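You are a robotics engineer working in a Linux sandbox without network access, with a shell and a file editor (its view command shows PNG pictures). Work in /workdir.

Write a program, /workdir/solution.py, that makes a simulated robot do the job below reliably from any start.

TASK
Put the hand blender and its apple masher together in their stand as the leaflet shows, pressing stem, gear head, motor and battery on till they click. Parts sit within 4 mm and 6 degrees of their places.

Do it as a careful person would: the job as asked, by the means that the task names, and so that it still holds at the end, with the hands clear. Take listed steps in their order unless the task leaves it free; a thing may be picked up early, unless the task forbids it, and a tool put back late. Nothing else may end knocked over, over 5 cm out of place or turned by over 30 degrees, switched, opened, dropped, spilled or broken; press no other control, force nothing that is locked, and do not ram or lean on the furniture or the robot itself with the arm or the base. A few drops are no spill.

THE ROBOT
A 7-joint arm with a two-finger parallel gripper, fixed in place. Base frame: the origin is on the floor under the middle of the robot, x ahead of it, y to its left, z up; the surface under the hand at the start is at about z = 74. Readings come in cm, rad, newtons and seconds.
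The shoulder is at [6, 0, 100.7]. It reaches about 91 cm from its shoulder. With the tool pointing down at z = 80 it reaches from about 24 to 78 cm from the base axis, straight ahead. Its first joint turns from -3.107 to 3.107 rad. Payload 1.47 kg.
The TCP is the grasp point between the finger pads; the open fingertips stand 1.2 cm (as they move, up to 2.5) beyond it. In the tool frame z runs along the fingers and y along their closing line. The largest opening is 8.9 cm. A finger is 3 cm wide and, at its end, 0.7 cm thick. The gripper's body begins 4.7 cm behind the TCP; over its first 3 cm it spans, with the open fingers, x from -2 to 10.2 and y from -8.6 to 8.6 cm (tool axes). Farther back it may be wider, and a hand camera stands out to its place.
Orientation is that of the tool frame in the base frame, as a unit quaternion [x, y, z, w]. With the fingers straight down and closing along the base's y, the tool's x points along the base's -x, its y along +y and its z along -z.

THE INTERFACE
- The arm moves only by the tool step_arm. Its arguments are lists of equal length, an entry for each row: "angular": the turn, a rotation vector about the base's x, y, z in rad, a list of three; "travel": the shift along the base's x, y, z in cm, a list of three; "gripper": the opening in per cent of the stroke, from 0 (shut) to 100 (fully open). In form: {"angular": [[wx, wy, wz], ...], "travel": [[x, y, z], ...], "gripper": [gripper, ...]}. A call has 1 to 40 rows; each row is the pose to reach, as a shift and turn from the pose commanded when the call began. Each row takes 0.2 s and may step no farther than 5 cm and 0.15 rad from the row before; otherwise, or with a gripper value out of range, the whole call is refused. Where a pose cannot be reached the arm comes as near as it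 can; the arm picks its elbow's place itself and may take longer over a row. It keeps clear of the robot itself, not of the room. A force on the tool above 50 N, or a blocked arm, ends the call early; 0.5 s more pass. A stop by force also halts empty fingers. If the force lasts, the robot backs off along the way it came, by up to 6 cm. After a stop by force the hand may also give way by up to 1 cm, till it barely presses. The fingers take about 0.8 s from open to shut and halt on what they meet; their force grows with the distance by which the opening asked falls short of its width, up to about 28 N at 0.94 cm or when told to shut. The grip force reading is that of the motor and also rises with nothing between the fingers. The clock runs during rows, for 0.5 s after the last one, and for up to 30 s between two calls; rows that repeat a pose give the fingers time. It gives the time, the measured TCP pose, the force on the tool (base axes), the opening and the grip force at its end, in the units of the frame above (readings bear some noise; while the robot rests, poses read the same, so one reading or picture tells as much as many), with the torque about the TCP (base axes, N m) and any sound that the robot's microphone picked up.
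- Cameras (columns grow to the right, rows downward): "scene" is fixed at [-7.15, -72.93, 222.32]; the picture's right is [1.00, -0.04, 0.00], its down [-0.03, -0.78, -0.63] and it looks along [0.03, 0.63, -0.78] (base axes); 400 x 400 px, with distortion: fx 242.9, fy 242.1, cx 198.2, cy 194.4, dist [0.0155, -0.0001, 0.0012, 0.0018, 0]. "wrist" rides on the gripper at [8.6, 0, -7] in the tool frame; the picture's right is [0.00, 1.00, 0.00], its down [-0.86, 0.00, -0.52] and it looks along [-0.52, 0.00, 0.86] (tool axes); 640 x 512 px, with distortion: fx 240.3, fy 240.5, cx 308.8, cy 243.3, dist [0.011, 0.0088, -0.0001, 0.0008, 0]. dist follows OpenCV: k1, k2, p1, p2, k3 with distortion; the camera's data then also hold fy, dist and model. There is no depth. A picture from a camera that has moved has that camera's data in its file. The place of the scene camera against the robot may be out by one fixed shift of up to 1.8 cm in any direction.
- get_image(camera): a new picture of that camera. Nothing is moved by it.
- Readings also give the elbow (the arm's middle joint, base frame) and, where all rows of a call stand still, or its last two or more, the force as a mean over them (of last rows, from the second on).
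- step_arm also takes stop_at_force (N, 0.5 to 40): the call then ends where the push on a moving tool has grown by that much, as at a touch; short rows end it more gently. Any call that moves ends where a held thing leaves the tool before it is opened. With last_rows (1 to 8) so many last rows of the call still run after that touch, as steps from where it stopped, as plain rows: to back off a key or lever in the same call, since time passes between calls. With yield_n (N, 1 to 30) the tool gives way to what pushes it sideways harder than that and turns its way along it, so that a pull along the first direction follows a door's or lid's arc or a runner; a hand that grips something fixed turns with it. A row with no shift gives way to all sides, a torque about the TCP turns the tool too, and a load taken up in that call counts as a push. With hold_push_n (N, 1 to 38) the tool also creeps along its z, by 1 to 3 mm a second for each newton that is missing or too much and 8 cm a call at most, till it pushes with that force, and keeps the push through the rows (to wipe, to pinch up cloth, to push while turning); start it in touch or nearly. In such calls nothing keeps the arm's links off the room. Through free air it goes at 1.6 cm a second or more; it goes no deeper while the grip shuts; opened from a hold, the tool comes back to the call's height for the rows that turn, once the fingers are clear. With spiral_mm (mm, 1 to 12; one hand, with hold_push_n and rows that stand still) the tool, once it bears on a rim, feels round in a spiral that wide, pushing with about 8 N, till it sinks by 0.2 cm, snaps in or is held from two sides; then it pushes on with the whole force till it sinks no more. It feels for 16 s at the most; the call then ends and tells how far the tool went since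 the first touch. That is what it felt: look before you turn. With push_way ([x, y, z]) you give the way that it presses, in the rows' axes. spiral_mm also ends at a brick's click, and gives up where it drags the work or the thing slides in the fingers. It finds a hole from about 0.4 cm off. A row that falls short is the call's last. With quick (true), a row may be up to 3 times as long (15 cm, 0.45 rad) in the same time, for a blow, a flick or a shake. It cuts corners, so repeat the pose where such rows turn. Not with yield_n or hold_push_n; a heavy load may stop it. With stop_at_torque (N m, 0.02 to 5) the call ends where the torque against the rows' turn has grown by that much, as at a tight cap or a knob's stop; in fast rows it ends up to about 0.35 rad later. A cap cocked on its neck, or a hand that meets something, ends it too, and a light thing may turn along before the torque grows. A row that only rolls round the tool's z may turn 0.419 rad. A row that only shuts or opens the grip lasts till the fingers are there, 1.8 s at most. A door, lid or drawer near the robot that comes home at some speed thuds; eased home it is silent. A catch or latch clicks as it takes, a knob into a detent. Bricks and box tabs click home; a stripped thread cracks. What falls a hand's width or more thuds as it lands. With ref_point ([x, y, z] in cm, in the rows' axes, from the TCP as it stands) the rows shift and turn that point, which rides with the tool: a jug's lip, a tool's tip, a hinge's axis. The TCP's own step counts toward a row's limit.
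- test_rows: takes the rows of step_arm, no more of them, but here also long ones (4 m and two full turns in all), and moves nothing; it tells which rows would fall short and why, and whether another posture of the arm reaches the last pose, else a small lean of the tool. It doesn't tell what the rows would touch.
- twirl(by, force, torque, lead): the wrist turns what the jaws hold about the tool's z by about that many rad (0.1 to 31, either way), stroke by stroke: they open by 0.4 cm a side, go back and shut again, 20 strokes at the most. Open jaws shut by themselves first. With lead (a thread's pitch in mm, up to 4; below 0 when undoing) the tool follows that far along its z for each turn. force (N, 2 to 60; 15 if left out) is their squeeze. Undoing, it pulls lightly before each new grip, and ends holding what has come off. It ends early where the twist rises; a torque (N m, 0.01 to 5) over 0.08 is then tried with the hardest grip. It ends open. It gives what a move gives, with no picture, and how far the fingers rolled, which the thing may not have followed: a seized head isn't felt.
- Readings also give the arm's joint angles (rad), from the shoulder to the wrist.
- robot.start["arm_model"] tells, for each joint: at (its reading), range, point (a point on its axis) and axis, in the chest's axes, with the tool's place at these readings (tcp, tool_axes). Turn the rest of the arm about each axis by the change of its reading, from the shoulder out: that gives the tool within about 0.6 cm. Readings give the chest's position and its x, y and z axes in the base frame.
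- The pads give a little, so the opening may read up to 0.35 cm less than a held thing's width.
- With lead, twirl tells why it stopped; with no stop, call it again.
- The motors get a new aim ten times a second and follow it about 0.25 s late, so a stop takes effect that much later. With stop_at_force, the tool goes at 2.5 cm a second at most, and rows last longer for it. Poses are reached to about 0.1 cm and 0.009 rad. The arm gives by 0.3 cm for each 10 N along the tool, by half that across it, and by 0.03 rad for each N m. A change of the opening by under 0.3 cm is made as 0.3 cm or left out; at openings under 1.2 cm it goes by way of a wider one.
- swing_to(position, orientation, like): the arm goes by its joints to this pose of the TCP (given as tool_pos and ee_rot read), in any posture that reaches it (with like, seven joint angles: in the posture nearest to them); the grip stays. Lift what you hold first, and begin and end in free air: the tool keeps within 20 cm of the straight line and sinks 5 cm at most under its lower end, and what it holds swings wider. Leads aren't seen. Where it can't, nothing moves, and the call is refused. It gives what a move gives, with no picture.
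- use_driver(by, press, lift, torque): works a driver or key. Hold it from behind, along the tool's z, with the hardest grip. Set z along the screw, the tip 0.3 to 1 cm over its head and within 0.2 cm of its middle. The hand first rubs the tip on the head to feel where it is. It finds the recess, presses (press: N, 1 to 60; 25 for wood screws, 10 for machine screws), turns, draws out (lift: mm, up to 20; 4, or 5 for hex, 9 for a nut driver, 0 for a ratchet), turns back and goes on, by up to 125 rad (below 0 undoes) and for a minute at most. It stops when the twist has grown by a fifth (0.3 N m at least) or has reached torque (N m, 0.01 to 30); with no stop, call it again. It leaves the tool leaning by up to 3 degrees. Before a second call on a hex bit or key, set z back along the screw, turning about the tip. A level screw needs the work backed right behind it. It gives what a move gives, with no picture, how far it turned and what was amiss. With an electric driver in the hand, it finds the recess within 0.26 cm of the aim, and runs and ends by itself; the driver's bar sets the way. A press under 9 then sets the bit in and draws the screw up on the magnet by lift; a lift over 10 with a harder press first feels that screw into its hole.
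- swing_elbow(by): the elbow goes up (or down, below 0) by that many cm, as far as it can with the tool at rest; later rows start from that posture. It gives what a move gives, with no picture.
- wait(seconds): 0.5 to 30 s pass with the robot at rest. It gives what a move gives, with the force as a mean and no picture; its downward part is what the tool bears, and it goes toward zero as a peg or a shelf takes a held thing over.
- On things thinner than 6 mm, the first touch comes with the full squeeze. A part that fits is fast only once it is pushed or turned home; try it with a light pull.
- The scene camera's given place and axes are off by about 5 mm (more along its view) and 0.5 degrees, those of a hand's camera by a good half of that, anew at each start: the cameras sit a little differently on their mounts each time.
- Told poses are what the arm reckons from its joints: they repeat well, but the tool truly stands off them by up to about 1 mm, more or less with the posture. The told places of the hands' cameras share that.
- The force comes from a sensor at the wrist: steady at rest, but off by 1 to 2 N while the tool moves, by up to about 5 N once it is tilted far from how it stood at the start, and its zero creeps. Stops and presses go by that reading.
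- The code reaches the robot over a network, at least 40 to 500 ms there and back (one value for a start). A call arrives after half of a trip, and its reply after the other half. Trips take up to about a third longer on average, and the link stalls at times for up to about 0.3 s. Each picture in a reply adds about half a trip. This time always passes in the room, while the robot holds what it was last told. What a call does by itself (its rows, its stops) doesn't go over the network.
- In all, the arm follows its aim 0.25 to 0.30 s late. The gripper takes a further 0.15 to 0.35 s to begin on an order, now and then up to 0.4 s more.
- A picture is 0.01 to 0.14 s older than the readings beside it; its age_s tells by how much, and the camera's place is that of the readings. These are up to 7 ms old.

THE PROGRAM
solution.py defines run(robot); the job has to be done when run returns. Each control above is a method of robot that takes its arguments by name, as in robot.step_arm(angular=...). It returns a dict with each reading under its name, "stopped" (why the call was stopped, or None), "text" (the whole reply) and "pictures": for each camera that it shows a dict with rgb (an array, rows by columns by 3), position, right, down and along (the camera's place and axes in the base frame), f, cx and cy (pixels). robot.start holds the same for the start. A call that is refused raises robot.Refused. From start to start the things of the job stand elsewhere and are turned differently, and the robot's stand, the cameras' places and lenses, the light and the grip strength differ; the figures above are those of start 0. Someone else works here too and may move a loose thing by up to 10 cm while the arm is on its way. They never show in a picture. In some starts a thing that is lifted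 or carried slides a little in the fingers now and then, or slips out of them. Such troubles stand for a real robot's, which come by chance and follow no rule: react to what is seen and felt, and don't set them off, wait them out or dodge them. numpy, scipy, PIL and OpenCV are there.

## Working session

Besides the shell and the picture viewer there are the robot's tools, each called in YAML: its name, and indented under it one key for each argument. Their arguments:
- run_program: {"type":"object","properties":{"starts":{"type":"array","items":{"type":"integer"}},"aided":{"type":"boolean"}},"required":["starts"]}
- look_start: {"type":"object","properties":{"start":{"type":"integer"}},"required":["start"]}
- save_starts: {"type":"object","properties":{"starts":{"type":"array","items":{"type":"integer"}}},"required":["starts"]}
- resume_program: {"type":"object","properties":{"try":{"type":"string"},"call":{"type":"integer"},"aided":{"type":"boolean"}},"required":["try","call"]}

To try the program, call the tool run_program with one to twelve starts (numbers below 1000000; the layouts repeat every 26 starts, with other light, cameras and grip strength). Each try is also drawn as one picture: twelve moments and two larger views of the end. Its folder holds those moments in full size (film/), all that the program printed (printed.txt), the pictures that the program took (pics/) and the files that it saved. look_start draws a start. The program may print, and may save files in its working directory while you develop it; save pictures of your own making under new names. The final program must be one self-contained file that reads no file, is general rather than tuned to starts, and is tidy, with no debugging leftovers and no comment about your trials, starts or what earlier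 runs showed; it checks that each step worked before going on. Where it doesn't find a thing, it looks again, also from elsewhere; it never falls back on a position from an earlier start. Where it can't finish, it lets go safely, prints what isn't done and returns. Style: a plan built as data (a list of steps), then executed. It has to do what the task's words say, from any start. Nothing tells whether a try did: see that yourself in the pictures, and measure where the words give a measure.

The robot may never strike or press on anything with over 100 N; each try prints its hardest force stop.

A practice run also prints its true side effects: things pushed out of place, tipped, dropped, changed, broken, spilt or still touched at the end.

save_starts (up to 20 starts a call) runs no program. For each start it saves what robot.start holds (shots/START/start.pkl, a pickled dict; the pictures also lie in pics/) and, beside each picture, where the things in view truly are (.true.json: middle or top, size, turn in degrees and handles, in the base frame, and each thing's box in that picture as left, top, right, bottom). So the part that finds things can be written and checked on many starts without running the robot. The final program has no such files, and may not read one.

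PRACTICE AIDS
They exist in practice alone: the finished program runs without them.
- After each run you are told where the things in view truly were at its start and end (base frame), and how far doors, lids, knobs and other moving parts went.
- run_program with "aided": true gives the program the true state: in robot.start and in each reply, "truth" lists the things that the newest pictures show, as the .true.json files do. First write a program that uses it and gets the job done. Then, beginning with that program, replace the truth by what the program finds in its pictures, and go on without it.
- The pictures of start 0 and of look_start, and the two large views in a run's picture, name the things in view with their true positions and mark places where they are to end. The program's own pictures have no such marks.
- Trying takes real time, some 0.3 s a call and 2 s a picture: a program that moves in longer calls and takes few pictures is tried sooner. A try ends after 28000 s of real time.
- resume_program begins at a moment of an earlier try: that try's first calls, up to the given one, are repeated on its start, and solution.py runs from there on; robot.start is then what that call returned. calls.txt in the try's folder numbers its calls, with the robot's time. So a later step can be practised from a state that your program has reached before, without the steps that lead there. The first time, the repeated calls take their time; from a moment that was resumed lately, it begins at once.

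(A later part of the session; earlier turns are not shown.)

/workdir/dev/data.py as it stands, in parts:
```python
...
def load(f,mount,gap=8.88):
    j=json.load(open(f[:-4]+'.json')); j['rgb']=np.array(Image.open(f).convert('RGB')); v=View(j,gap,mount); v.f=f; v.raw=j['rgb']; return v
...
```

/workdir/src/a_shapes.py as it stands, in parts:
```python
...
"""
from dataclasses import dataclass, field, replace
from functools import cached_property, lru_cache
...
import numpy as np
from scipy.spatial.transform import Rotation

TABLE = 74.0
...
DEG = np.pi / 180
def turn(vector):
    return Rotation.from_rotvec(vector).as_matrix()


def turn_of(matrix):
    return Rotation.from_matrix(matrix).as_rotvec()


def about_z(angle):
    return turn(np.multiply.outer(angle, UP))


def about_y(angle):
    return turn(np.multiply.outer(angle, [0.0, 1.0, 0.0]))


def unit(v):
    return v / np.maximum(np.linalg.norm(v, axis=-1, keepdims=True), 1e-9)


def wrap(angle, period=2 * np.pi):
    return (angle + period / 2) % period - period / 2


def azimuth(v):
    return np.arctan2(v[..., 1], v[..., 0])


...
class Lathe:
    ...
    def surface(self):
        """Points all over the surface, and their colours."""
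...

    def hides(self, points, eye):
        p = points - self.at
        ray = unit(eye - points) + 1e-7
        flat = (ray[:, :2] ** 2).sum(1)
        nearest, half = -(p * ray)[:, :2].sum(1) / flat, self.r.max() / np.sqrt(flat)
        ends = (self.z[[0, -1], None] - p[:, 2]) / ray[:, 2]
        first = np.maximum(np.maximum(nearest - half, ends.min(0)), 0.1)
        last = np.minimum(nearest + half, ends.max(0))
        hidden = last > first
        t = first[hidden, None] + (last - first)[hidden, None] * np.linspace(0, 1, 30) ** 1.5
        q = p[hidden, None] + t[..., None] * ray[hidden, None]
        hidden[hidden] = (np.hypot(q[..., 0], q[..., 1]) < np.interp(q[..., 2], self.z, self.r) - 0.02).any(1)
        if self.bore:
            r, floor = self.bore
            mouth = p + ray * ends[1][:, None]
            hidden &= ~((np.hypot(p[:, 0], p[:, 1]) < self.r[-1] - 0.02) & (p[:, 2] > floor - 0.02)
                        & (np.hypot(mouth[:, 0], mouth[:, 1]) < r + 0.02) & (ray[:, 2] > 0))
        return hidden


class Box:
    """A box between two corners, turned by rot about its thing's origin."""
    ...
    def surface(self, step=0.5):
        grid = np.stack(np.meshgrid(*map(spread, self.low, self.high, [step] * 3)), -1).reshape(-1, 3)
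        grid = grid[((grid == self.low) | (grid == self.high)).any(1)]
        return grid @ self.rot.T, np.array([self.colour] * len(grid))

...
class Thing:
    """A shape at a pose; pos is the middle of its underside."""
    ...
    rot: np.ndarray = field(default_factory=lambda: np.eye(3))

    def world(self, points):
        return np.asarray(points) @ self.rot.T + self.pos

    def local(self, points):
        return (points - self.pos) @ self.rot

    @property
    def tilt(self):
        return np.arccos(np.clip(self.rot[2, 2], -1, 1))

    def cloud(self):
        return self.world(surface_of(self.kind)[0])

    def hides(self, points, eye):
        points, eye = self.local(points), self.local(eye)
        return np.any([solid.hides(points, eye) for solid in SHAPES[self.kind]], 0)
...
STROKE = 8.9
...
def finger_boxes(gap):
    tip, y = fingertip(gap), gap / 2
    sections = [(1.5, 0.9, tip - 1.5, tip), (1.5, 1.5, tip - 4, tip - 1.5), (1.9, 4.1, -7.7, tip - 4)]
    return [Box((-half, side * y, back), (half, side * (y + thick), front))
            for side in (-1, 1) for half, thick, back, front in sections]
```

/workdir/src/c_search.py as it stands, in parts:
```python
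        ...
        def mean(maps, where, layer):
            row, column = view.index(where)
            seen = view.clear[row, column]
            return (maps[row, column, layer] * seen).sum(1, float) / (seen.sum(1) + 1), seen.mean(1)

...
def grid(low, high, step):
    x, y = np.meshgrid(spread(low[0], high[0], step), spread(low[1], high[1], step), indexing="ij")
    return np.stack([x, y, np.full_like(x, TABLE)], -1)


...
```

```bash
cd /workdir && python3 -c "
import pickle,numpy as np
np.set_printoptions(precision=3,suppress=True,linewidth=180)
s=pickle.load(open('shots/0/start.pkl','rb'))
for k,v in s.items():
    if k not in('pictures','text'): print(k, v)
"; cat dev/t1.py dev/t2.py dev/e3.py dev/mont.py; head -5 runs/007_start1/calls.txt | cut -c1-300; ls runs/007_start1 runs/008_start26 shots/0 shots/0/pics; cat shots/0/pics/*scene*.true.json | python3 -c "
import json,sys
for t in json.load(sys.stdin): print(t)"
```

```text
stopped None
clock 0.0
tool_pos [38.42, 34.81, 102.87]
ee_rot [-0.001, 1.0, 0.0, 0.001]
force [0.0, 0.0, 0.0]
torque [0.0, 0.0, 0.0]
finger_gap 8.87
finger_force 0.1
joint angles [0.771, -0.012, 0.049, 1.878, 0.0, 1.274, -2.321]
elbow [9.3, 3.58, 130.1]
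chest position [-0.01, 0.01, 100.69]
chest axes [[1.0, 0.0004, 0.0], [-0.0004, 1.0, 0.0], [0.0, 0.0, 1.0]]
arm_model {'at': [0.77178, -0.01169, 0.04939, 1.87745, -0.00087, 1.27426, -2.32164], 'range': [[-3.05433, 3.05433], [-2.02458, 2.05949], [-3.05433, 3.05433], [-0.05236, 3.15905], [-3.05433, 3.05433], [-1.65806, 3.10669], [-3.05433, 3.05433]], 'point': [[6.0, 0.0, 0.0], [6.0, 0.0, 0.0], [5.76, -0.24, 29.3], [9.33, 3.6, 29.36], [33.2, 29.24, 26.82], [33.2, 29.24, 26.82], [38.39, 34.81, 17.13]], 'axis': [[0.0, 0.0, 1.0], [-0.6975, 0.7166, 0.0], [-0.0083, -0.0081, 0.9999], [-0.732, 0.6813, -0.0006], [0.652, 0.7002, -0.2907], [-0.7322, 0.6811, -0.0014], [0.0021, 0.0002, -1.0]], 'slides': [False, False, False, False, False, False, False], 'tcp': [38.42, 34.81, 2.15], 'tool_axes': [[-1.0, -0.0015, -0.0021], [-0.0015, 1.0, 0.0002], [0.0021, 0.0002, -1.0]]}
def run(robot):
    a=Arm(robot)
    a.swing([40,0,108],0,0)
    B=np.array([47.88,1.91]); S=np.array([48.84,-9.05])
    def tr(n):
        for t in a.pic()['truth']:
            if n in t['name'] and (n!='rod' or t['centre'][0]>42): print('     ',t['name'],t['centre'],t['yaw'],t['tilt'],t['foot_top_z'])
    def job(n,xy,zg,yaw,op,T,zb,yaw2,push,H,op2,off=(0,0)):
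        # zg: TCP over part's foot; zb: foot height where the touch search starts
        print('==',n)
        a.move([a.p[0],a.p[1],max(H,a.p[2])]); a.move([*xy,H],yaw,g=op); a.move([*xy,74+zg+3]); a.move([*xy,74+zg],step=1.5)
        a.move(g=0,hold=2); print('gap',a.last['finger_gap'],a.last['finger_force']); a.pic()
        a.move([*xy,H],hold=3); print('w',a.last.get('mean force'))
        T=T+off
        a.move([*T,H],yaw2); a.move([*T,zb+zg],hold=2); tr(n)
        a.move([*T,zb+zg-9],step=.5,stop_at_force=3); tr(n)
        a.move(hold=3,hold_push_n=push,spiral_mm=4); tr(n)
        a.move(g=op2,hold=2); a.move([*T,a.p[2]+4]); tr(n)
    job('cage',(48.1,-21.08),3.4,-70,100,B,77.2,0,8,96,100)
    job('paddle',(34.93,10.74),4.1,140,50,B,79.5,0,8,96,40)
    job('stem',(60.66,-22.32),9.8,-80,80,B,80,0,25,102,80)
    job('rod',(37.17,-11.96),9.3,-60,50,B,90.5,0,8,104,50)
    job('gear',(51.54,17.33),4.0,-60,75,B,92.5,0,25,100,80)
    job('foot',(63.36,25.15),12.6,130,80,S,78.5,-85,8,111,70)
    job('rod',(35.65,-17.76),9.3,-60,50,S,90.5,-85,8,104,50)
    job('motor',(43.72,22.04),10,-10,85,S,92.5,-85,25,108,80)
    job('battery',(41.06,-34),4.0,-90,85,S,101.5,-85,25,108,80)
    a.move([55,-3,112],0,0); tr('')
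def run(robot):
    a=Arm(robot); T={}
    def pic():
        for t in a.pic()['truth']: T[t['name']+str(t['centre'])]=t
    a.move([a.p[0],a.p[1],108])
    a.swing([36,-18,106],0,30); a.move([35,-18,104],hold=1); pic()
    for p,y in [((56,-20,104),0),((52,-12,102),90),((56,22,104),0),((52,16,102),-90),((35,20,104),0)]:
        a.move(p,y,hold=1); pic()
    s=[t for t in T.values() if 'stand' in t['name']][0]['centre']
    b=np.degrees(np.arctan2(s[1],s[0]-6))
    for y,pt in [(-110,10),(0,25),(110,10)]:
        a.move([min(s[0],68),s[1],93],b+y,pt,hold=1); pic()
    json.dump(list(T.values()),open('truth.json','w'))
    if abs(robot.start['tool_pos'][0]-38.4)<.1:
        r=robot.test_rows(angular=[[0,0,0],[0,0,2.5],[0,0,0]],travel=[[-5,0,0],[-5,0,0],[60,0,0]],gripper=[100]*3); print(r)
        r=robot.test_rows(angular=[[0,0,0]],travel=[[-5,0,0]],gripper=[100]); print(r)
exec(open('/workdir/dev/data.py').read())
for d in sorted(glob.glob(sys.argv[1])):
    V,T=dataset(d); V=V[:6]; t0=time.time(); V[0].mount.table_hue=table_hue(V,(38,-20),(68,28)); o=''
    for k in SHAPES:
        if k=='rod': continue
        f=search(k,*resting_poses(k,*(((55,-40),(110,100)) if k=='leaflet' else ((24,-48),(88,52)))),V)
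        e=[min(np.linalg.norm(t.pos-x.pos)+(k=='stand')*np.linalg.norm(t.rot-x.rot) for x in T if x.kind==k) for q,t in f]
        good=[q for (q,t),x in zip(f,e) if x<1]; bad=[q for (q,t),x in zip(f,e) if x>=1]
        o+=f' {k[:3]} {max(good+[0]):.2f}/{max(bad+[0]):.2f}'
    print(d[-2:],round(time.time()-t0,1),o.replace('0.','.'))
import sys
from PIL import Image
out,cols,rot=sys.argv[1],int(sys.argv[2]),int(sys.argv[3]); fs=sys.argv[4:]
ims=[Image.open(f).convert('RGB') for f in fs]
w,h=ims[0].size
W=Image.new('RGB',(w*cols,h*((len(ims)+cols-1)//cols)))
for i,m in enumerate(ims): W.paste(m.rotate(rot),(i%cols*w,i//cols*h))
W.save(out)
1 3.6 s swing_to
2 4.5 s step_arm
3 7.2 s step_arm
4 8.8 s step_arm
5 10.1 s step_arm
runs/007_start1:
calls.txt
film
film.png
pics
printed.txt
solution.py

runs/008_start26:
calls.txt
film
film.png
pics
printed.txt
solution.py
truth.json

shots/0:
pics
start.pkl

shots/0/pics:
000_scene.json
000_scene.png
000_scene.true.json
000_wrist.json
000_wrist.png
000_wrist.true.json
time_s
things
```

View /workdir/start0/pics/000_scene.png

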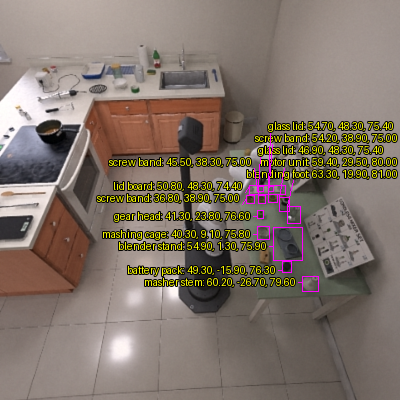

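```bash
cd /workdir && ls runs/007_start1/pics | grep png | tr '\n' ' '; python3 - <<'E'
import json,glob
for s in range(26):
    T={}
    for f in glob.glob(f'shots/{s}/pics/*.true.json'):
        for t in json.load(open(f))['things']: T[t['name']+str(t['centre'])]=t
    ab={'blender stand':'STAND','mashing cage':'cage','mashing paddle':'pad','blending foot':'foot','masher stem':'stem','gear head':'gear','motor unit':'mot','battery pack':'bat','rod holder':'hold','leaflet':'leaf'}
    print(s,' '.join(f"{ab[t['name']]}({t['centre'][0]:.0f},{t['centre'][1]:.0f}"+(f",{t['yaw']:.0f}" if t['name'] in('blender stand','motor unit') else '')+')' for t in T.values() if t['name'] in ab))
E
cut -c1-220 runs/007_start1/printed.txt | tail -50
```

```text
000_scene.png 000_wrist.png 009_wrist.png 014_wrist.png 016_wrist.png 019_wrist.png 022_wrist.png 030_wrist.png 036_wrist.png 038_wrist.png 041_wrist.png 044_wrist.png 052_wrist.png 058_wrist.png 060_wrist.png 063_wrist.png 066_wrist.png 073_wrist.png 078_wrist.png 081_wrist.png 084_wrist.png 087_wrist.png 094_wrist.png 099_wrist.png 101_wrist.png 103_wrist.png 107_wrist.png 114_wrist.png 119_wrist.png 121_wrist.png 124_wrist.png 127_wrist.png 134_wrist.png 138_wrist.png 140_wrist.png 143_wrist.png 146_wrist.png 152_wrist.png 157_wrist.png 159_wrist.png 162_wrist.png 165_wrist.png 171_wrist.png 176_wrist.png 178_wrist.png 181_wrist.png 184_wrist.png 186_wrist.png 0 STAND(55,1,-82) cage(40,9) pad(31,24) foot(63,20) stem(60,-27) gear(41,24) mot(59,30,45) bat(49,-16)
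1 STAND(48,-3,-85) cage(48,-21) pad(34,11) foot(63,25) stem(61,-22) gear(52,17) mot(44,22,79) bat(41,-34) hold(36,-15)
2 STAND(54,-6,-78) cage(48,-27) pad(48,22) foot(66,4) stem(62,-32) gear(34,5) mot(51,12,-89) bat(37,-26) hold(39,-14)
3 STAND(63,-8,58) cage(59,-30) pad(45,1) foot(73,15) stem(74,-35) gear(51,16) mot(62,13,52) bat(44,-32) hold(45,-19)
4 STAND(72,16,-89) cage(47,-10) pad(47,21) foot(68,39) stem(65,-4) gear(56,29) mot(58,38,-146) bat(59,15) hold(51,5)
5 STAND(51,-8,92) cage(49,-26) pad(47,28) foot(64,6) stem(64,-12) gear(60,28) mot(53,19,-107) bat(34,-16)
6 STAND(60,10,-85) cage(55,-12) pad(50,28) foot(72,22) stem(73,-9) gear(72,14) mot(51,40,168) bat(74,6) hold(46,6)
7 STAND(64,8,158) cage(48,-10) pad(48,30) foot(44,40) stem(73,-9) gear(44,19) mot(71,24,-52) bat(62,-15) hold(44,8)
8 STAND(56,0,-83) cage(69,7) pad(41,27) foot(61,20) stem(64,-23) gear(52,19) mot(45,8,-15) bat(47,-27) hold(43,-8)
9 STAND(55,-7,172) cage(48,-22) pad(46,7) foot(60,6) stem(76,-33) gear(35,18) mot(52,18,20) bat(60,-28)
10 STAND(48,4,-16) cage(57,-24) pad(45,19) foot(59,-11) stem(65,-36) gear(66,3) mot(70,-6,134) bat(67,-18) hold(41,-21)
11 STAND(50,-1,102) cage(44,-27) pad(39,19) foot(63,15) stem(68,-29) gear(34,2) mot(52,25,65) bat(66,-13) hold(34,-15)
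12 STAND(60,5,-98) cage(55,-18) pad(63,29) foot(46,30) stem(69,-24) gear(42,9) mot(40,18,-105) bat(46,-18)
13 STAND(54,-2,175) cage(37,-20) pad(37,13) foot(61,10) stem(59,-29) gear(51,24) mot(64,25,-115) bat(48,-31)
14 STAND(49,5,-159) cage(49,-12) pad(30,15) foot(47,22) stem(53,-23) gear(43,30) mot(61,20,76) bat(34,-21) hold(31,-7) leaf(76,5)
15 STAND(56,-1,-153) cage(50,-23) pad(48,22) foot(62,28) stem(63,-24) gear(58,18) mot(38,17,-168) bat(41,-24) hold(37,-1)
16 STAND(56,6,-52) cage(43,-12) pad(38,15) foot(60,24) stem(62,-18) gear(58,34) mot(36,26,31) bat(40,-22) hold(35,-2)
17 STAND(44,-13,-100) cage(44,9) pad(36,20) foot(46,22) stem(46,-31) gear(57,8) mot(57,-2,-76) bat(56,-12) hold(32,-13) leaf(74,-8)
18 STAND(74,21,113) cage(63,-7) pad(59,17) foot(51,36) stem(78,-7) gear(63,40) mot(52,27,-86) bat(51,-16) hold(52,6)
19 STAND(50,7,-82) cage(46,-19) pad(61,34) foot(62,22) stem(60,-17) gear(53,24) mot(40,28,131) bat(35,-12) hold(36,6) leaf(80,10)
20 STAND(65,-0,-90) cage(50,-8) pad(42,4) foot(72,28) stem(71,-23) gear(68,20) mot(52,22,-158) bat(40,-16) hold(53,4)
21 STAND(52,-10,-97) cage(40,-30) pad(38,-4) foot(61,13) stem(62,-29) gear(65,-3) mot(52,18,-45) bat(64,-15) hold(39,-14) leaf(81,-14)
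22 STAND(48,-0,-8) cage(62,-34) pad(58,15) foot(47,18) stem(51,-23) gear(38,14) mot(31,1,59) bat(39,-25)
23 STAND(64,-13,-94) cage(51,-36) pad(76,-11) foot(68,12) stem(80,-36) gear(51,-2) mot(59,6,163) bat(49,-26) hold(48,-15)
24 STAND(60,1,-101) cage(59,-20) pad(48,20) foot(65,19) stem(72,-20) gear(77,14) mot(61,29,-25) bat(49,-18) hold(46,-5)
25 STAND(51,15,5) cage(48,-12) pad(46,30) foot(76,35) stem(60,-4) gear(59,29) mot(68,11,-138) bat(51,-23) hold(45,2)
w [-0.19, 0.67, -0.15]
      gear head [47.8, 1.9, 95.2] 158.0 0 [92.5, 97.8]
  ! 182.5 [47.92, 1.89, 93.33] 4.41 stopped in row 9: the force on the tool changed by as much as was asked; the commanded pos {}
      gear head [47.9, 1.9, 92.0] 158.0 0 [89.4, 94.6]
  ! 186.5 [48.02, 1.95, 92.07] 4.41 stopped in row 4: it sank and bears again, or is held from two sides; the commanded pose i {'the tool went since the first touch': [0.03, 0.02, -1.1], 'heard': 'snap, snap'}
      gear head [48.0, 2.0, 90.7] 158.0 0 [88.1, 93.3]
      gear head [47.9, 2.0, 90.7] 158.0 0 [88.1, 93.3]
== foot
gap 4.03 27.4
  ! 204.4 [63.29, 25.14, 100.95] 1.61 stopped in row 5: the held thing left the tool; the commanded pose is now the measured one {}
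w None
      blending foot [72.9, 25.9, 76.4] -86.0 95 [72.9, 79.9]
      blending foot [72.9, 25.9, 76.4] -86.0 95 [72.9, 79.9]
  ! 234.3 [48.4, -8.31, 77.86] 0.0  {'the tool went since the first touch': [-0.48, 0.77, 0.0]}
      blending foot [72.9, 25.9, 76.4] -86.0 95 [72.9, 79.9]
      blending foot [72.9, 25.9, 76.4] -86.0 95 [72.9, 79.9]
== rod
gap 1.33 28.0
w [-0.44, 1.0, 0.43]
      drive rod [48.8, -9.0, 95.2] 50.0 0 [91.0, 99.5]
      drive rod [48.8, -9.1, 86.2] 50.0 0 [82.0, 90.5]
  ! 279.1 [48.94, -9.09, 83.89] 1.33  {'the tool went since the first touch': [0.04, 0.02, -0.3]}
      drive rod [49.0, -9.0, 79.6] 52.0 0 [75.4, 83.9]
      drive rod [47.6, -5.5, 78.3] 34.0 123 [75.3, 81.2]
== motor
gap 4.79 27.8
w [-0.64, 0.69, -2.52]
      motor unit [48.8, -8.9, 98.6] 4.0 0 [92.6, 104.6]
      motor unit [48.9, -8.9, 89.5] 4.0 0 [83.5, 95.5]
  ! 327.0 [49.3, -9.88, 87.01] 4.79  {'the tool went since the first touch': [0.29, -0.68, -0.6]}
      motor unit [49.2, -9.7, 83.1] 2.0 3 [77.0, 89.2]
      motor unit [39.0, -13.9, 76.4] 180.0 90 [73.6, 79.1]
== battery
gap 4.76 27.5
w [-0.34, 0.94, -0.63]
      battery pack [48.9, -9.1, 103.8] 90.0 0 [101.4, 106.1]
      battery pack [48.9, -9.0, 94.8] 90.0 0 [92.4, 97.2]
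      battery pack [48.9, -9.0, 86.8] 90.0 0 [84.5, 89.2]
  ! 368.6 [48.87, -9.07, 88.5] 7.07  {'heard': 'thud'}
      battery pack [48.9, -9.0, 77.7] 87.0 0 [75.4, 80.1]
      blender stand [48.1, -3.2, 75.9] -85.0 0 [74.0, 77.8]
      mashing cage [47.8, 2.1, 77.2] 180.0 0 [75.4, 79.0]
      blending foot [72.9, 25.9, 76.4] -86.0 95 [72.9, 79.9]
      drive rod [48.0, -3.0, 76.0] -84.0 87 [74.8, 77.1]
      masher stem [47.8, 2.1, 84.1] 73.0 0 [78.4, 89.7]
      gear head [47.8, 2.1, 90.7] 158.0 0 [88.1, 93.3]
      motor unit [39.0, -13.9, 76.4] 180.0 90 [73.6, 79.1]
      battery pack [48.9, -9.0, 77.7] 87.0 0 [75.4, 80.1]
      leaflet [80.0, -1.0, 87.3] -88.0 0 [74.0, 100.5]
      rod holder [34.0, -14.8, 75.6] -90.0 0 [74.0, 77.2]
```

```bash
cd /workdir && P=runs/007_start1/pics; python3 dev/mont.py /tmp/m.png 3 0 $P/014_wrist.png $P/036_wrist.png $P/058_wrist.png $P/078_wrist.png $P/099_wrist.png $P/157_wrist.png
```

```text
(no output)
```

View /tmp/m.png

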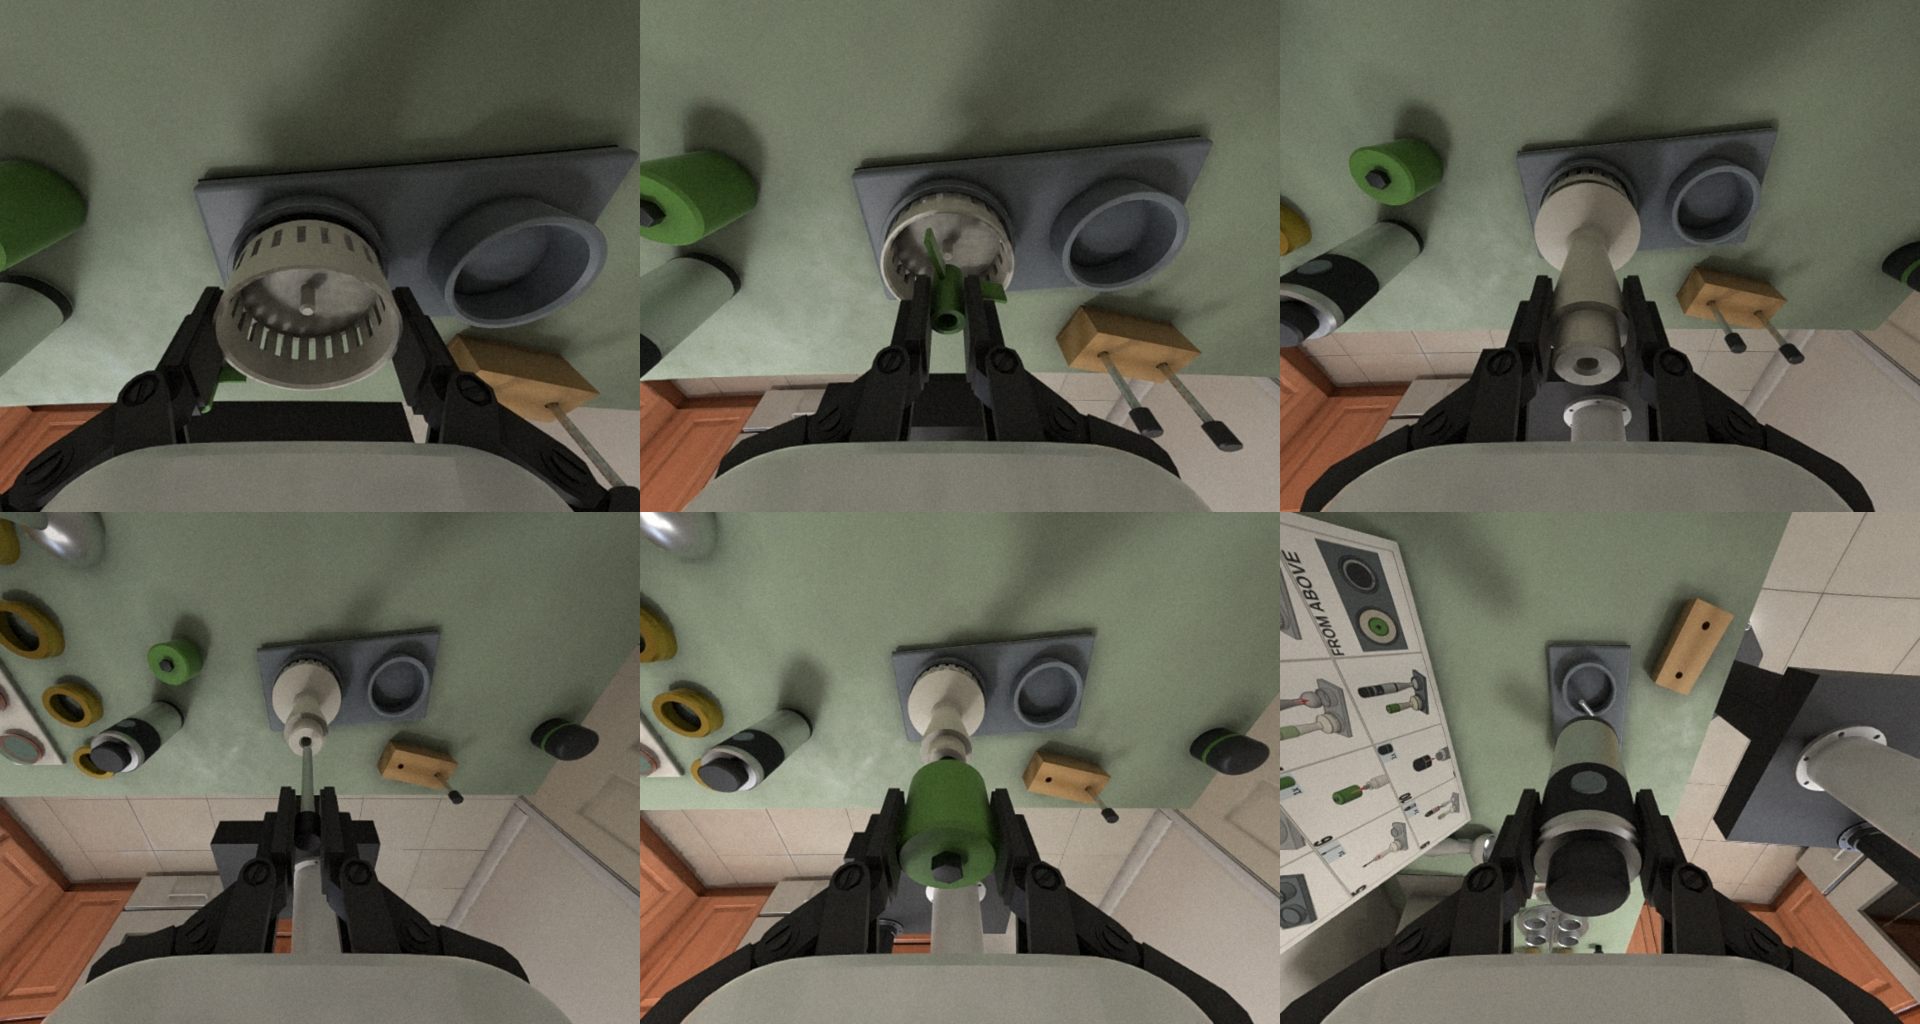

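```bash
cd /workdir && cat > src/d_arm.py <<'E'


# ---------------------------------------------------------------- the arm
# A pose of the tool is (x, y, z, heading, pitch). The camera's side faces the heading, the fingers lean
# that way by the pitch, and they always close along a level line.

class Trouble(Exception):
    """Something went otherwise than planned."""


class Slipped(Trouble):
    """The held part has left the fingers."""


SHOULDER = np.array([6.0, 0.0])
GIVE = np.array([0.015, 0.015, 0.03])  # cm for each newton
# Joint ranges that keep the arm off its stops, its full stretch and a straight wrist.
EASY_LOW = np.array([-2.5, -1.8, -3, 0.75, -2.3, 0.2, -2.9])
EASY_HIGH = np.array([2.5, 1.9, 3, 2.95, 2.3, 2.9, 2.9])


def attitude(poses):
    return about_z(poses[..., 3]) @ about_y(-poses[..., 4]) @ np.diag([1.0, -1.0, -1.0])


def raised(poses, by):
    return poses + np.multiply.outer(by, [0, 0, 1, 0, 0])


def bearing(points):
    return azimuth(points[..., :2] - SHOULDER)


def drawn_in(pose, reach):
    """The pose, brought within that distance of the shoulder's axis."""
    out = pose[:2] - SHOULDER
    return np.r_[SHOULDER + out * min(1, reach / np.linalg.norm(out)), pose[2:]]


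class Arm:
    def __init__(self, robot):
        self.robot, self.reading = robot, robot.start
        self.model = {key: np.array(value, float) for key, value in robot.start["arm_model"].items()}
        self.chest = np.array(robot.start["chest position"])
        side = self.tool.rot[:, 0]
        unwound = bearing(self.tool.pos) - self.reading["joint angles"][6]
        self.angles = np.array([unwound + wrap(azimuth(side) - unwound), np.arcsin(side[2])])
        self.opening = STROKE
        self.held_width = None
        self.clicks = 0

    @property
    def tool(self):
        return Thing("tool", np.array(self.reading["tool_pos"]), Rotation.from_quat(self.reading["ee_rot"]).as_matrix())

    @property
    def pose(self):
        return np.r_[self.reading["tool_pos"], self.angles]

    @property
    def gap(self):
        return float(np.clip(self.reading["finger_gap"], 0, STROKE))

    def postures(self, poses):
        """Joint angles for the poses with the elbow up, and whether they reach them."""
        model, wanted = self.model, attitude(poses)
        joints = np.tile([0, 0.3, 0, 1.7, 0, 1.2, 0], (len(poses), 1))
        joints[:, 0], joints[:, 6] = bearing(poses), bearing(poses) - poses[:, 3]
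        for _ in range(16):
            rot, shift, points, axes = np.tile(np.eye(3), (len(poses), 1, 1)), self.chest, [], []
            for point, axis, angle in zip(model["point"], unit(model["axis"]), (joints - model["at"]).T):
                points.append(rot @ point + shift)
                axes.append(rot @ axis)
                rot = rot @ turn(np.outer(angle, axis))
                shift = points[-1] - rot @ point
            tcp = rot @ model["tcp"] + shift
            miss = np.c_[(poses[:, :3] - tcp) / 30, turn_of(wanted @ model["tool_axes"] @ rot.transpose(0, 2, 1))]
            jacobian = np.dstack([np.cross(axes, tcp - np.array(points)) / 30, axes]).transpose(1, 0, 2)
            jacobian[:, 2] = 0
            normal = jacobian @ jacobian.transpose(0, 2, 1) + 1e-3 * np.eye(7)
            change = np.linalg.solve(normal, jacobian @ miss[..., None])[..., 0]
            joints += change / np.maximum(1, np.abs(change).max(1, keepdims=True) / 0.4)
        return joints, np.linalg.norm(miss, axis=1) < 0.005

    def strain(self, poses):
        """How awkward each pose is for the arm; infinite where it is out of easy reach."""
        joints, reached = self.postures(poses)
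        margins = np.minimum(joints - EASY_LOW, EASY_HIGH - joints)
        return np.where(reached & (margins > 0).all(1), 3 * np.exp(-np.abs(margins) / 0.25).sum(1), np.inf)

    def note(self, reading):
        self.reading = reading
        self.clicks += any(sound in str(reading.get("heard")) for sound in ("snap", "click"))
        if self.held_width and ("left the tool" in str(reading["stopped"]) or self.gap < 0.3 * self.held_width):
            self.held_width = None
            raise Slipped("it slipped out of the fingers")

    def send(self, travel, angular, **guards):
        self.note(self.robot.step_arm(travel=travel.tolist(), angular=angular.tolist(),
                                      gripper=[100 * (self.opening / STROKE)] * len(travel), **guards))

    def stay(self, rows, **guards):
        self.send(np.zeros((rows, 3)), np.zeros((rows, 3)), **guards)

    def follow(self, waypoints, pace, **guards):
        """Moves through the waypoints at pace cm a row; tells whether it got to the end without a stop."""
        path = np.vstack([self.pose, waypoints])
        rows = np.vstack([line_between(a, b, pace)[1:] for a, b in zip(path, path[1:])])
        for poses in np.array_split(rows, -(-len(rows) // 40)):
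            tool = self.tool
            try:
                self.send(poses[:, :3] - tool.pos, turn_of(attitude(poses) @ tool.rot.T), **guards)
            finally:
                nearest = np.linalg.norm(attitude(poses) - self.tool.rot, axis=(1, 2)).argmin()
                short = self.reading["stopped"] or "out of reach" in self.reading["text"]
                self.angles = poses[nearest if short else -1, 3:]
            if short:
                return False
        return True

    def move(self, waypoints, pace=4.0):
        if not self.follow(waypoints, pace):
            raise Trouble(f"the arm did not get there ({self.reading['stopped'] or 'out of reach'})")

    def settle(self, pose):
        """Goes to a pose close by, as exactly as the arm can."""
        for _ in range(3):
            tool = self.tool
            if np.linalg.norm(pose[:3] - tool.pos) + 10 * np.linalg.norm(turn_of(attitude(pose) @ tool.rot.T)) < 0.05:
                break
            self.move([pose, pose], pace=1.0)

    def lower(self, pose, pace=0.5):
        """Goes down to the pose unless it touches something first; tells whether the way was free."""
        return self.follow([pose], pace, stop_at_force=4.0)

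    def press(self, force, **guards):
        self.stay(10, hold_push_n=force, push_way=[0, 0, -1], **guards)

    def ease(self):
        """Takes the load off whatever the tool presses on."""
        force = np.array(self.reading["force"])
        if np.linalg.norm(force) > 5:
            self.follow([self.pose + np.r_[0.85 * GIVE * force, 0, 0]], pace=0.5)

    def set_fingers(self, opening):
        self.opening, self.held_width = min(opening, STROKE), None
        self.stay(2)

    def untwist(self):
        """Brings the arm back to its easy posture, if it has strayed from it. Needs free air."""
        joints, reached = self.postures(self.pose[None])
        if reached[0] and np.abs(joints[0] - self.reading["joint angles"]).max() > 0.5:
            with suppress(self.robot.Refused):
                self.note(self.robot.swing_to(position=self.reading["tool_pos"], orientation=self.reading["ee_rot"],
                                              like=joints[0].tolist()))


def line_between(start, end, pace):
    """Poses from start to end that lie one row apart."""
    change = end - start
    rows = max(np.linalg.norm(change[:3]) / pace, np.linalg.norm(change[3:]) / 0.12, 1)
    return np.linspace(start, end, int(np.ceil(rows - 1e-6)) + 1)


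# ---------------------------------------------------------------- room to move

MAP_LOW, MAP_HIGH, CELL = np.array([10.0, -70.0]), np.array([125.0, 90.0]), 0.25
MAP = grid(MAP_LOW, MAP_HIGH, CELL)
MARGINS, MARGIN_COSTS = (0.25, 0.75, 1.5, 3.0), (np.inf, 3.0, 1.5, 0.7)
CLUTTER_HEIGHT = 2.5
HAND = [Box((-2, -5, -7.7), (2, 5, -4.7)), Box((-4, -7, -17), (4, 7, -7.7)),
        Box((2, -6, -15), (10.2, 6, -4.7)), Box((-7, -7, -31), (7, 7, -17))]


@lru_cache(None)
def hand_cloud(*gaps):
    """Points on the hand and wrist, with the fingers at each of the gaps, in the tool's axes."""
    return np.vstack([box.surface(1.2)[0] for box in HAND]
                     + [box.surface(0.75)[0] for gap in gaps for box in finger_boxes(gap)])


def cells(points):
    ij = np.clip((points[..., :2] - MAP_LOW) / CELL + 0.5, 0, np.array(MAP.shape[:2]) - 1).astype(int)
    return ij[..., 0], ij[..., 1]


def widened(layer, margin):
    size = 2 * round(margin / CELL) + 1
    return cv2.dilate(np.float32(layer), cv2.getStructuringElement(cv2.MORPH_ELLIPSE, (size, size)))


class Terrain:
    """The heights of what stands on the table, widened by each of MARGINS."""

    def __init__(self, things, clutter):
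        heights = np.full(MAP.shape[:2], TABLE)
        for thing in things:
            cloud = thing.cloud()
            np.maximum.at(heights, cells(cloud), cloud[:, 2])
        cluttered = np.maximum(heights, TABLE + CLUTTER_HEIGHT * clutter)
        self.layers = np.dstack([widened(heights, MARGINS[0])] + [widened(cluttered, m) for m in MARGINS[1:]])

    def headroom(self, poses, cloud):
        """How far a cloud that rides with the tool is above the terrain, for each pose and margin."""
        points = poses[:, None, :3] + cloud @ attitude(poses).transpose(0, 2, 1)
        return (points[..., 2:] - self.layers[cells(points)]).min(1)

    def tightness(self, poses, cloud):
        """How cramped each pose is; infinite where the cloud would touch something."""
        return np.where(self.headroom(poses, cloud) < 0.15, MARGIN_COSTS, 0).sum(1)

    def buries(self, thing):
        cloud = thing.cloud()
        return np.mean(cloud[:, 2] < self.layers[cells(cloud)][:, 0] - 0.5) > 0.4

    def above(self, poses, cloud, clearance=2.0):
        """The poses, raised where needed to clear everything by a wide margin."""
        return raised(poses, np.maximum(clearance - self.headroom(poses, cloud)[:, -1], 0))

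    def route(self, stops, cloud, pace, floor):
        """Waypoints straight up, then across by way of the stops, no higher than needed, then straight down."""
        line = np.vstack([stops[0], *(line_between(a, b, pace)[1:] for a, b in zip(stops, stops[1:]))])
        line[:, 2] = floor
        needed = maximum_filter1d(self.above(line, cloud)[:, 2], 3)
        needed[[0, -1]] = np.maximum(needed[[0, -1]], [stops[0][2], stops[-1][2]])
        line[:, 2] = np.minimum(np.maximum.accumulate(needed), np.maximum.accumulate(needed[::-1])[::-1])
        return np.vstack([line[0], line, line[-1], stops[-1]])

    def free_spots(self, near, count=5):
        """Roomy places on the bare table within easy reach, the nearer ones first."""
        room = distance_transform_edt(self.layers[..., 1] <= TABLE) * CELL
        reach = np.linalg.norm(MAP[..., :2] - SHOULDER, axis=2)
        merit = (np.minimum(room, 9) - 0.1 * np.linalg.norm((MAP - near)[..., :2], axis=2)
                 - 0.4 * np.maximum(np.abs(reach - 46) - 8, 0) - 100 * (room < 4))
        spots = []
        for _ in range(count):
            spots.append(MAP.reshape(-1, 3)[merit.argmax()])
            merit[np.linalg.norm(MAP - spots[-1], axis=2) < 6] = -np.inf
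        return spots
E
python3 - <<'E'
import re
p='/workdir/src/a_shapes.py'; s=open(p).read()
s=s.replace("from dataclasses import","from contextlib import suppress\nfrom dataclasses import")
s=s.replace("from scipy.spatial.transform","from scipy.ndimage import distance_transform_edt, maximum_filter1d\nfrom scipy.spatial.transform")
s=s.replace('''    @property
    def tilt(self):''','''    def relative(self, thing):
        """The other thing, with its pose given in this one's axes."""
        return Thing(thing.kind, self.local(thing.pos), self.rot.T @ thing.rot)

    def absolute(self, thing):
        """The reverse of relative."""
        return Thing(thing.kind, self.world(thing.pos), self.rot @ thing.rot)

    @property
    def tilt(self):''')
s=s.replace('''    def hides(self, points, eye):
        p, ray = points @ self.rot''','''    def contains(self, points):
        p = points @ self.rot
        return ((p > self.low) & (p < self.high)).all(-1)

    def hides(self, points, eye):
        p, ray = points @ self.rot''')
open(p,'w').write(s)
E
cat > dev/e4.py <<'E'
exec(open('/workdir/dev/data.py').read())
class R: pass
for n in (0,3,18):
    R.start=pickle.load(open(f'/workdir/shots/{n}/start.pkl','rb'))
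    a=Arm(R); print(a.pose,a.postures(a.pose[None]),R.start['joint angles'],R.start['arm_model']['tool_axes'])
for x,z in ((32,78),(50,78),(70,78),(76,80),(86,84),(50,103),(76,105)):
    print(x,z)
    for p in (0,15,30,45,65):
        P=np.array([[x,0,z,h*DEG,p*DEG] for h in range(0,166,15)]); t=time.time(); s=a.strain(P); print('  ',p,np.round(s,1))
print(time.time()-t)
E
python3 dev/e4.py
python3 - <<'E'
import json,glob
D={}
for s in range(26):
    for f in glob.glob(f'/workdir/shots/{s}/pics/*.true.json'):
        for t in json.load(open(f))['things']:
            D.setdefault(t['name'],[]).append(t['centre']+t['size']+[t['foot_top_z'][1]])
import numpy as np
for k,v in D.items():
    v=np.array(v); print(k,len(v),v.min(0)[:2],v.max(0)[:2],v[0,3:6],v[:,6].max())
E
```

```text
[ 38.42   34.81  102.87    3.144  -0.002] (array([[ 0.821, -0.012,  0.   ,  1.876, -0.002,  1.275, -2.322]]), array([ True])) [0.771, -0.012, 0.049, 1.878, 0.0, 1.274, -2.321] [[-1.0, -0.0015, -0.0021], [-0.0015, 1.0, 0.0002], [0.0021, 0.0002, -1.0]]
[ 25.79  -25.94   99.9    -3.142   0.   ] (array([[-0.919, -0.514,  0.   ,  2.428,  0.   ,  1.228,  2.223]]), array([ True])) [-0.911, -0.515, -0.007, 2.429, -0.003, 1.227, 2.225] [[-1.0, -0.0007, 0.0002], [-0.0007, 1.0, -0.0005], [-0.0002, -0.0005, -1.0]]
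[ 39.17   -0.76  106.87    3.144  -0.   ] (array([[-0.023, -0.5  ,  0.   ,  2.219, -0.   ,  1.423, -3.166]]), array([ True])) [0.935, -0.702, -0.67, 2.196, -0.412, 1.534, -2.735] [[-1.0, -0.0011, 0.0], [-0.0011, 1.0, -0.0001], [0.0, -0.0001, -1.0]]
32 78
   0 [inf inf inf inf inf inf inf inf inf inf inf inf]
   15 [inf inf inf inf inf inf 3.8 3.3 3.1 3.3 4.2 inf]
   30 [inf inf inf inf inf 3.7 3.  2.6 2.7 3.2 inf inf]
   45 [inf inf inf inf inf 3.6 3.  2.9 3.  inf inf inf]
   65 [inf inf inf inf inf inf inf inf inf inf inf inf]
50 78
   0 [1.  1.  1.  1.  1.  1.  1.1 1.1 1.2 1.4 2.  3.8]
   15 [inf inf 3.1 2.2 1.6 1.1 0.9 0.8 0.9 1.2 2.1 inf]
   30 [inf inf 3.4 2.  1.3 0.9 0.8 0.8 1.  1.5 2.5 inf]
   45 [inf inf 3.9 2.  1.4 1.  0.9 1.  1.2 1.8 2.8 inf]
   65 [inf inf inf 3.8 2.4 1.7 1.4 1.3 1.6 2.1 3.4 inf]
70 78
   0 [0.4 0.4 0.4 0.4 0.4 0.4 0.4 0.4 0.5 0.7 1.4 3.2]
   15 [1.2 1.1 0.9 0.7 0.5 0.4 0.4 0.6 0.9 1.5 2.7 inf]
   30 [inf inf 2.  1.  0.5 0.4 0.5 1.  3.4 inf inf inf]
   45 [inf inf 1.9 0.9 0.5 0.5 0.8 3.1 inf inf inf inf]
   65 [inf inf 3.6 1.3 0.8 0.7 1.6 inf inf inf inf inf]
76 80
   0 [1.6 1.6 1.6 1.6 1.6 1.6 1.6 1.6 1.7 1.9 2.5 4.3]
   15 [0.8 0.7 0.7 0.6 0.7 1.  1.8 inf inf inf inf inf]
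   30 [inf 2.6 1.4 0.8 0.6 0.9 2.8 inf inf inf inf inf]
   45 [inf inf 1.7 0.8 0.6 0.9 inf inf inf inf inf inf]
   65 [inf inf 2.5 1.  0.7 1.3 inf inf inf inf inf inf]
86 84
   0 [inf inf inf inf inf inf inf inf inf inf inf inf]
   15 [inf inf inf inf inf inf inf inf inf inf inf inf]
   30 [1.7 1.7 2.  inf inf inf inf inf inf inf inf inf]
   45 [inf 3.2 1.6 1.7 inf inf inf inf inf inf inf inf]
   65 [inf 5.  1.7 1.3 inf inf inf inf inf inf inf inf]
50 103
   0 [0.1 0.1 0.1 0.1 0.1 0.1 0.1 0.2 0.2 0.5 1.1 2.9]
   15 [0.4 0.3 0.3 0.2 0.2 0.2 0.1 0.2 0.3 0.6 1.4 inf]
   30 [1.2 1.1 0.7 0.5 0.3 0.2 0.2 0.2 0.4 0.8 1.7 inf]
   45 [inf 3.  1.4 0.7 0.4 0.2 0.2 0.3 0.6 1.1 2.1 inf]
   65 [inf 4.9 1.8 0.9 0.5 0.4 0.3 0.5 0.8 1.5 3.7 inf]
76 105
   0 [inf inf inf inf inf inf inf inf inf inf inf inf]
   15 [1.2 1.3 1.8 inf inf inf inf inf inf inf inf inf]
   30 [0.5 0.5 0.4 0.6 1.3 inf inf inf inf inf inf inf]
   45 [2.3 1.5 0.7 0.4 0.6 3.  inf inf inf inf inf inf]
   65 [inf 3.3 1.  0.4 0.4 1.5 inf inf inf inf inf inf]
0.004365682601928711
blender stand 52 [ 44.2 -13.2] [73.6 20.7] [22.  11.   3.8] 77.8
mashing cage 52 [ 36.9 -36. ] [69.   9.1] [8.  8.  3.6] 77.6
mashing paddle 52 [ 30.4 -10.7] [75.8 34.5] [5.2 6.  3.4] 77.4
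drive rod 100 [ 30.1 -23.9] [53.2 10.7] [1.4 1.4 8.5] 83.0
blending foot 52 [ 43.6 -10.9] [76.  40.4] [ 6.   5.8 14.1] 88.1
masher stem 52 [ 46.4 -36.5] [80.  -3.9] [ 8.   8.  11.3] 85.3
gear head 52 [34.2 -2.9] [77.  40.2] [4.4 4.4 5.2] 79.2
motor unit 52 [30.8 -5.8] [71.  39.7] [ 4.8  4.8 12. ] 86.0
battery pack 52 [ 33.8 -34. ] [74.5 15. ] [4.8 4.8 4.7] 78.7
screw band 68 [31.8 28.3] [67.9 43.9] [5.7 5.7 2.1] 76.1
glass lid 32 [39.1 38.3] [54.7 53.3] [4.8 4.8 1.3] 76.1
lid board 8 [50.8 43.3] [50.8 48.3] [ 7.  30.   0.8] 74.8
rod holder 40 [ 31.1 -21. ] [53.2  7.7] [10.   5.   3.2] 77.2
leaflet 8 [ 74.1 -14.2] [81.3 10.4] [42.  19.3 26.5] 100.5
```

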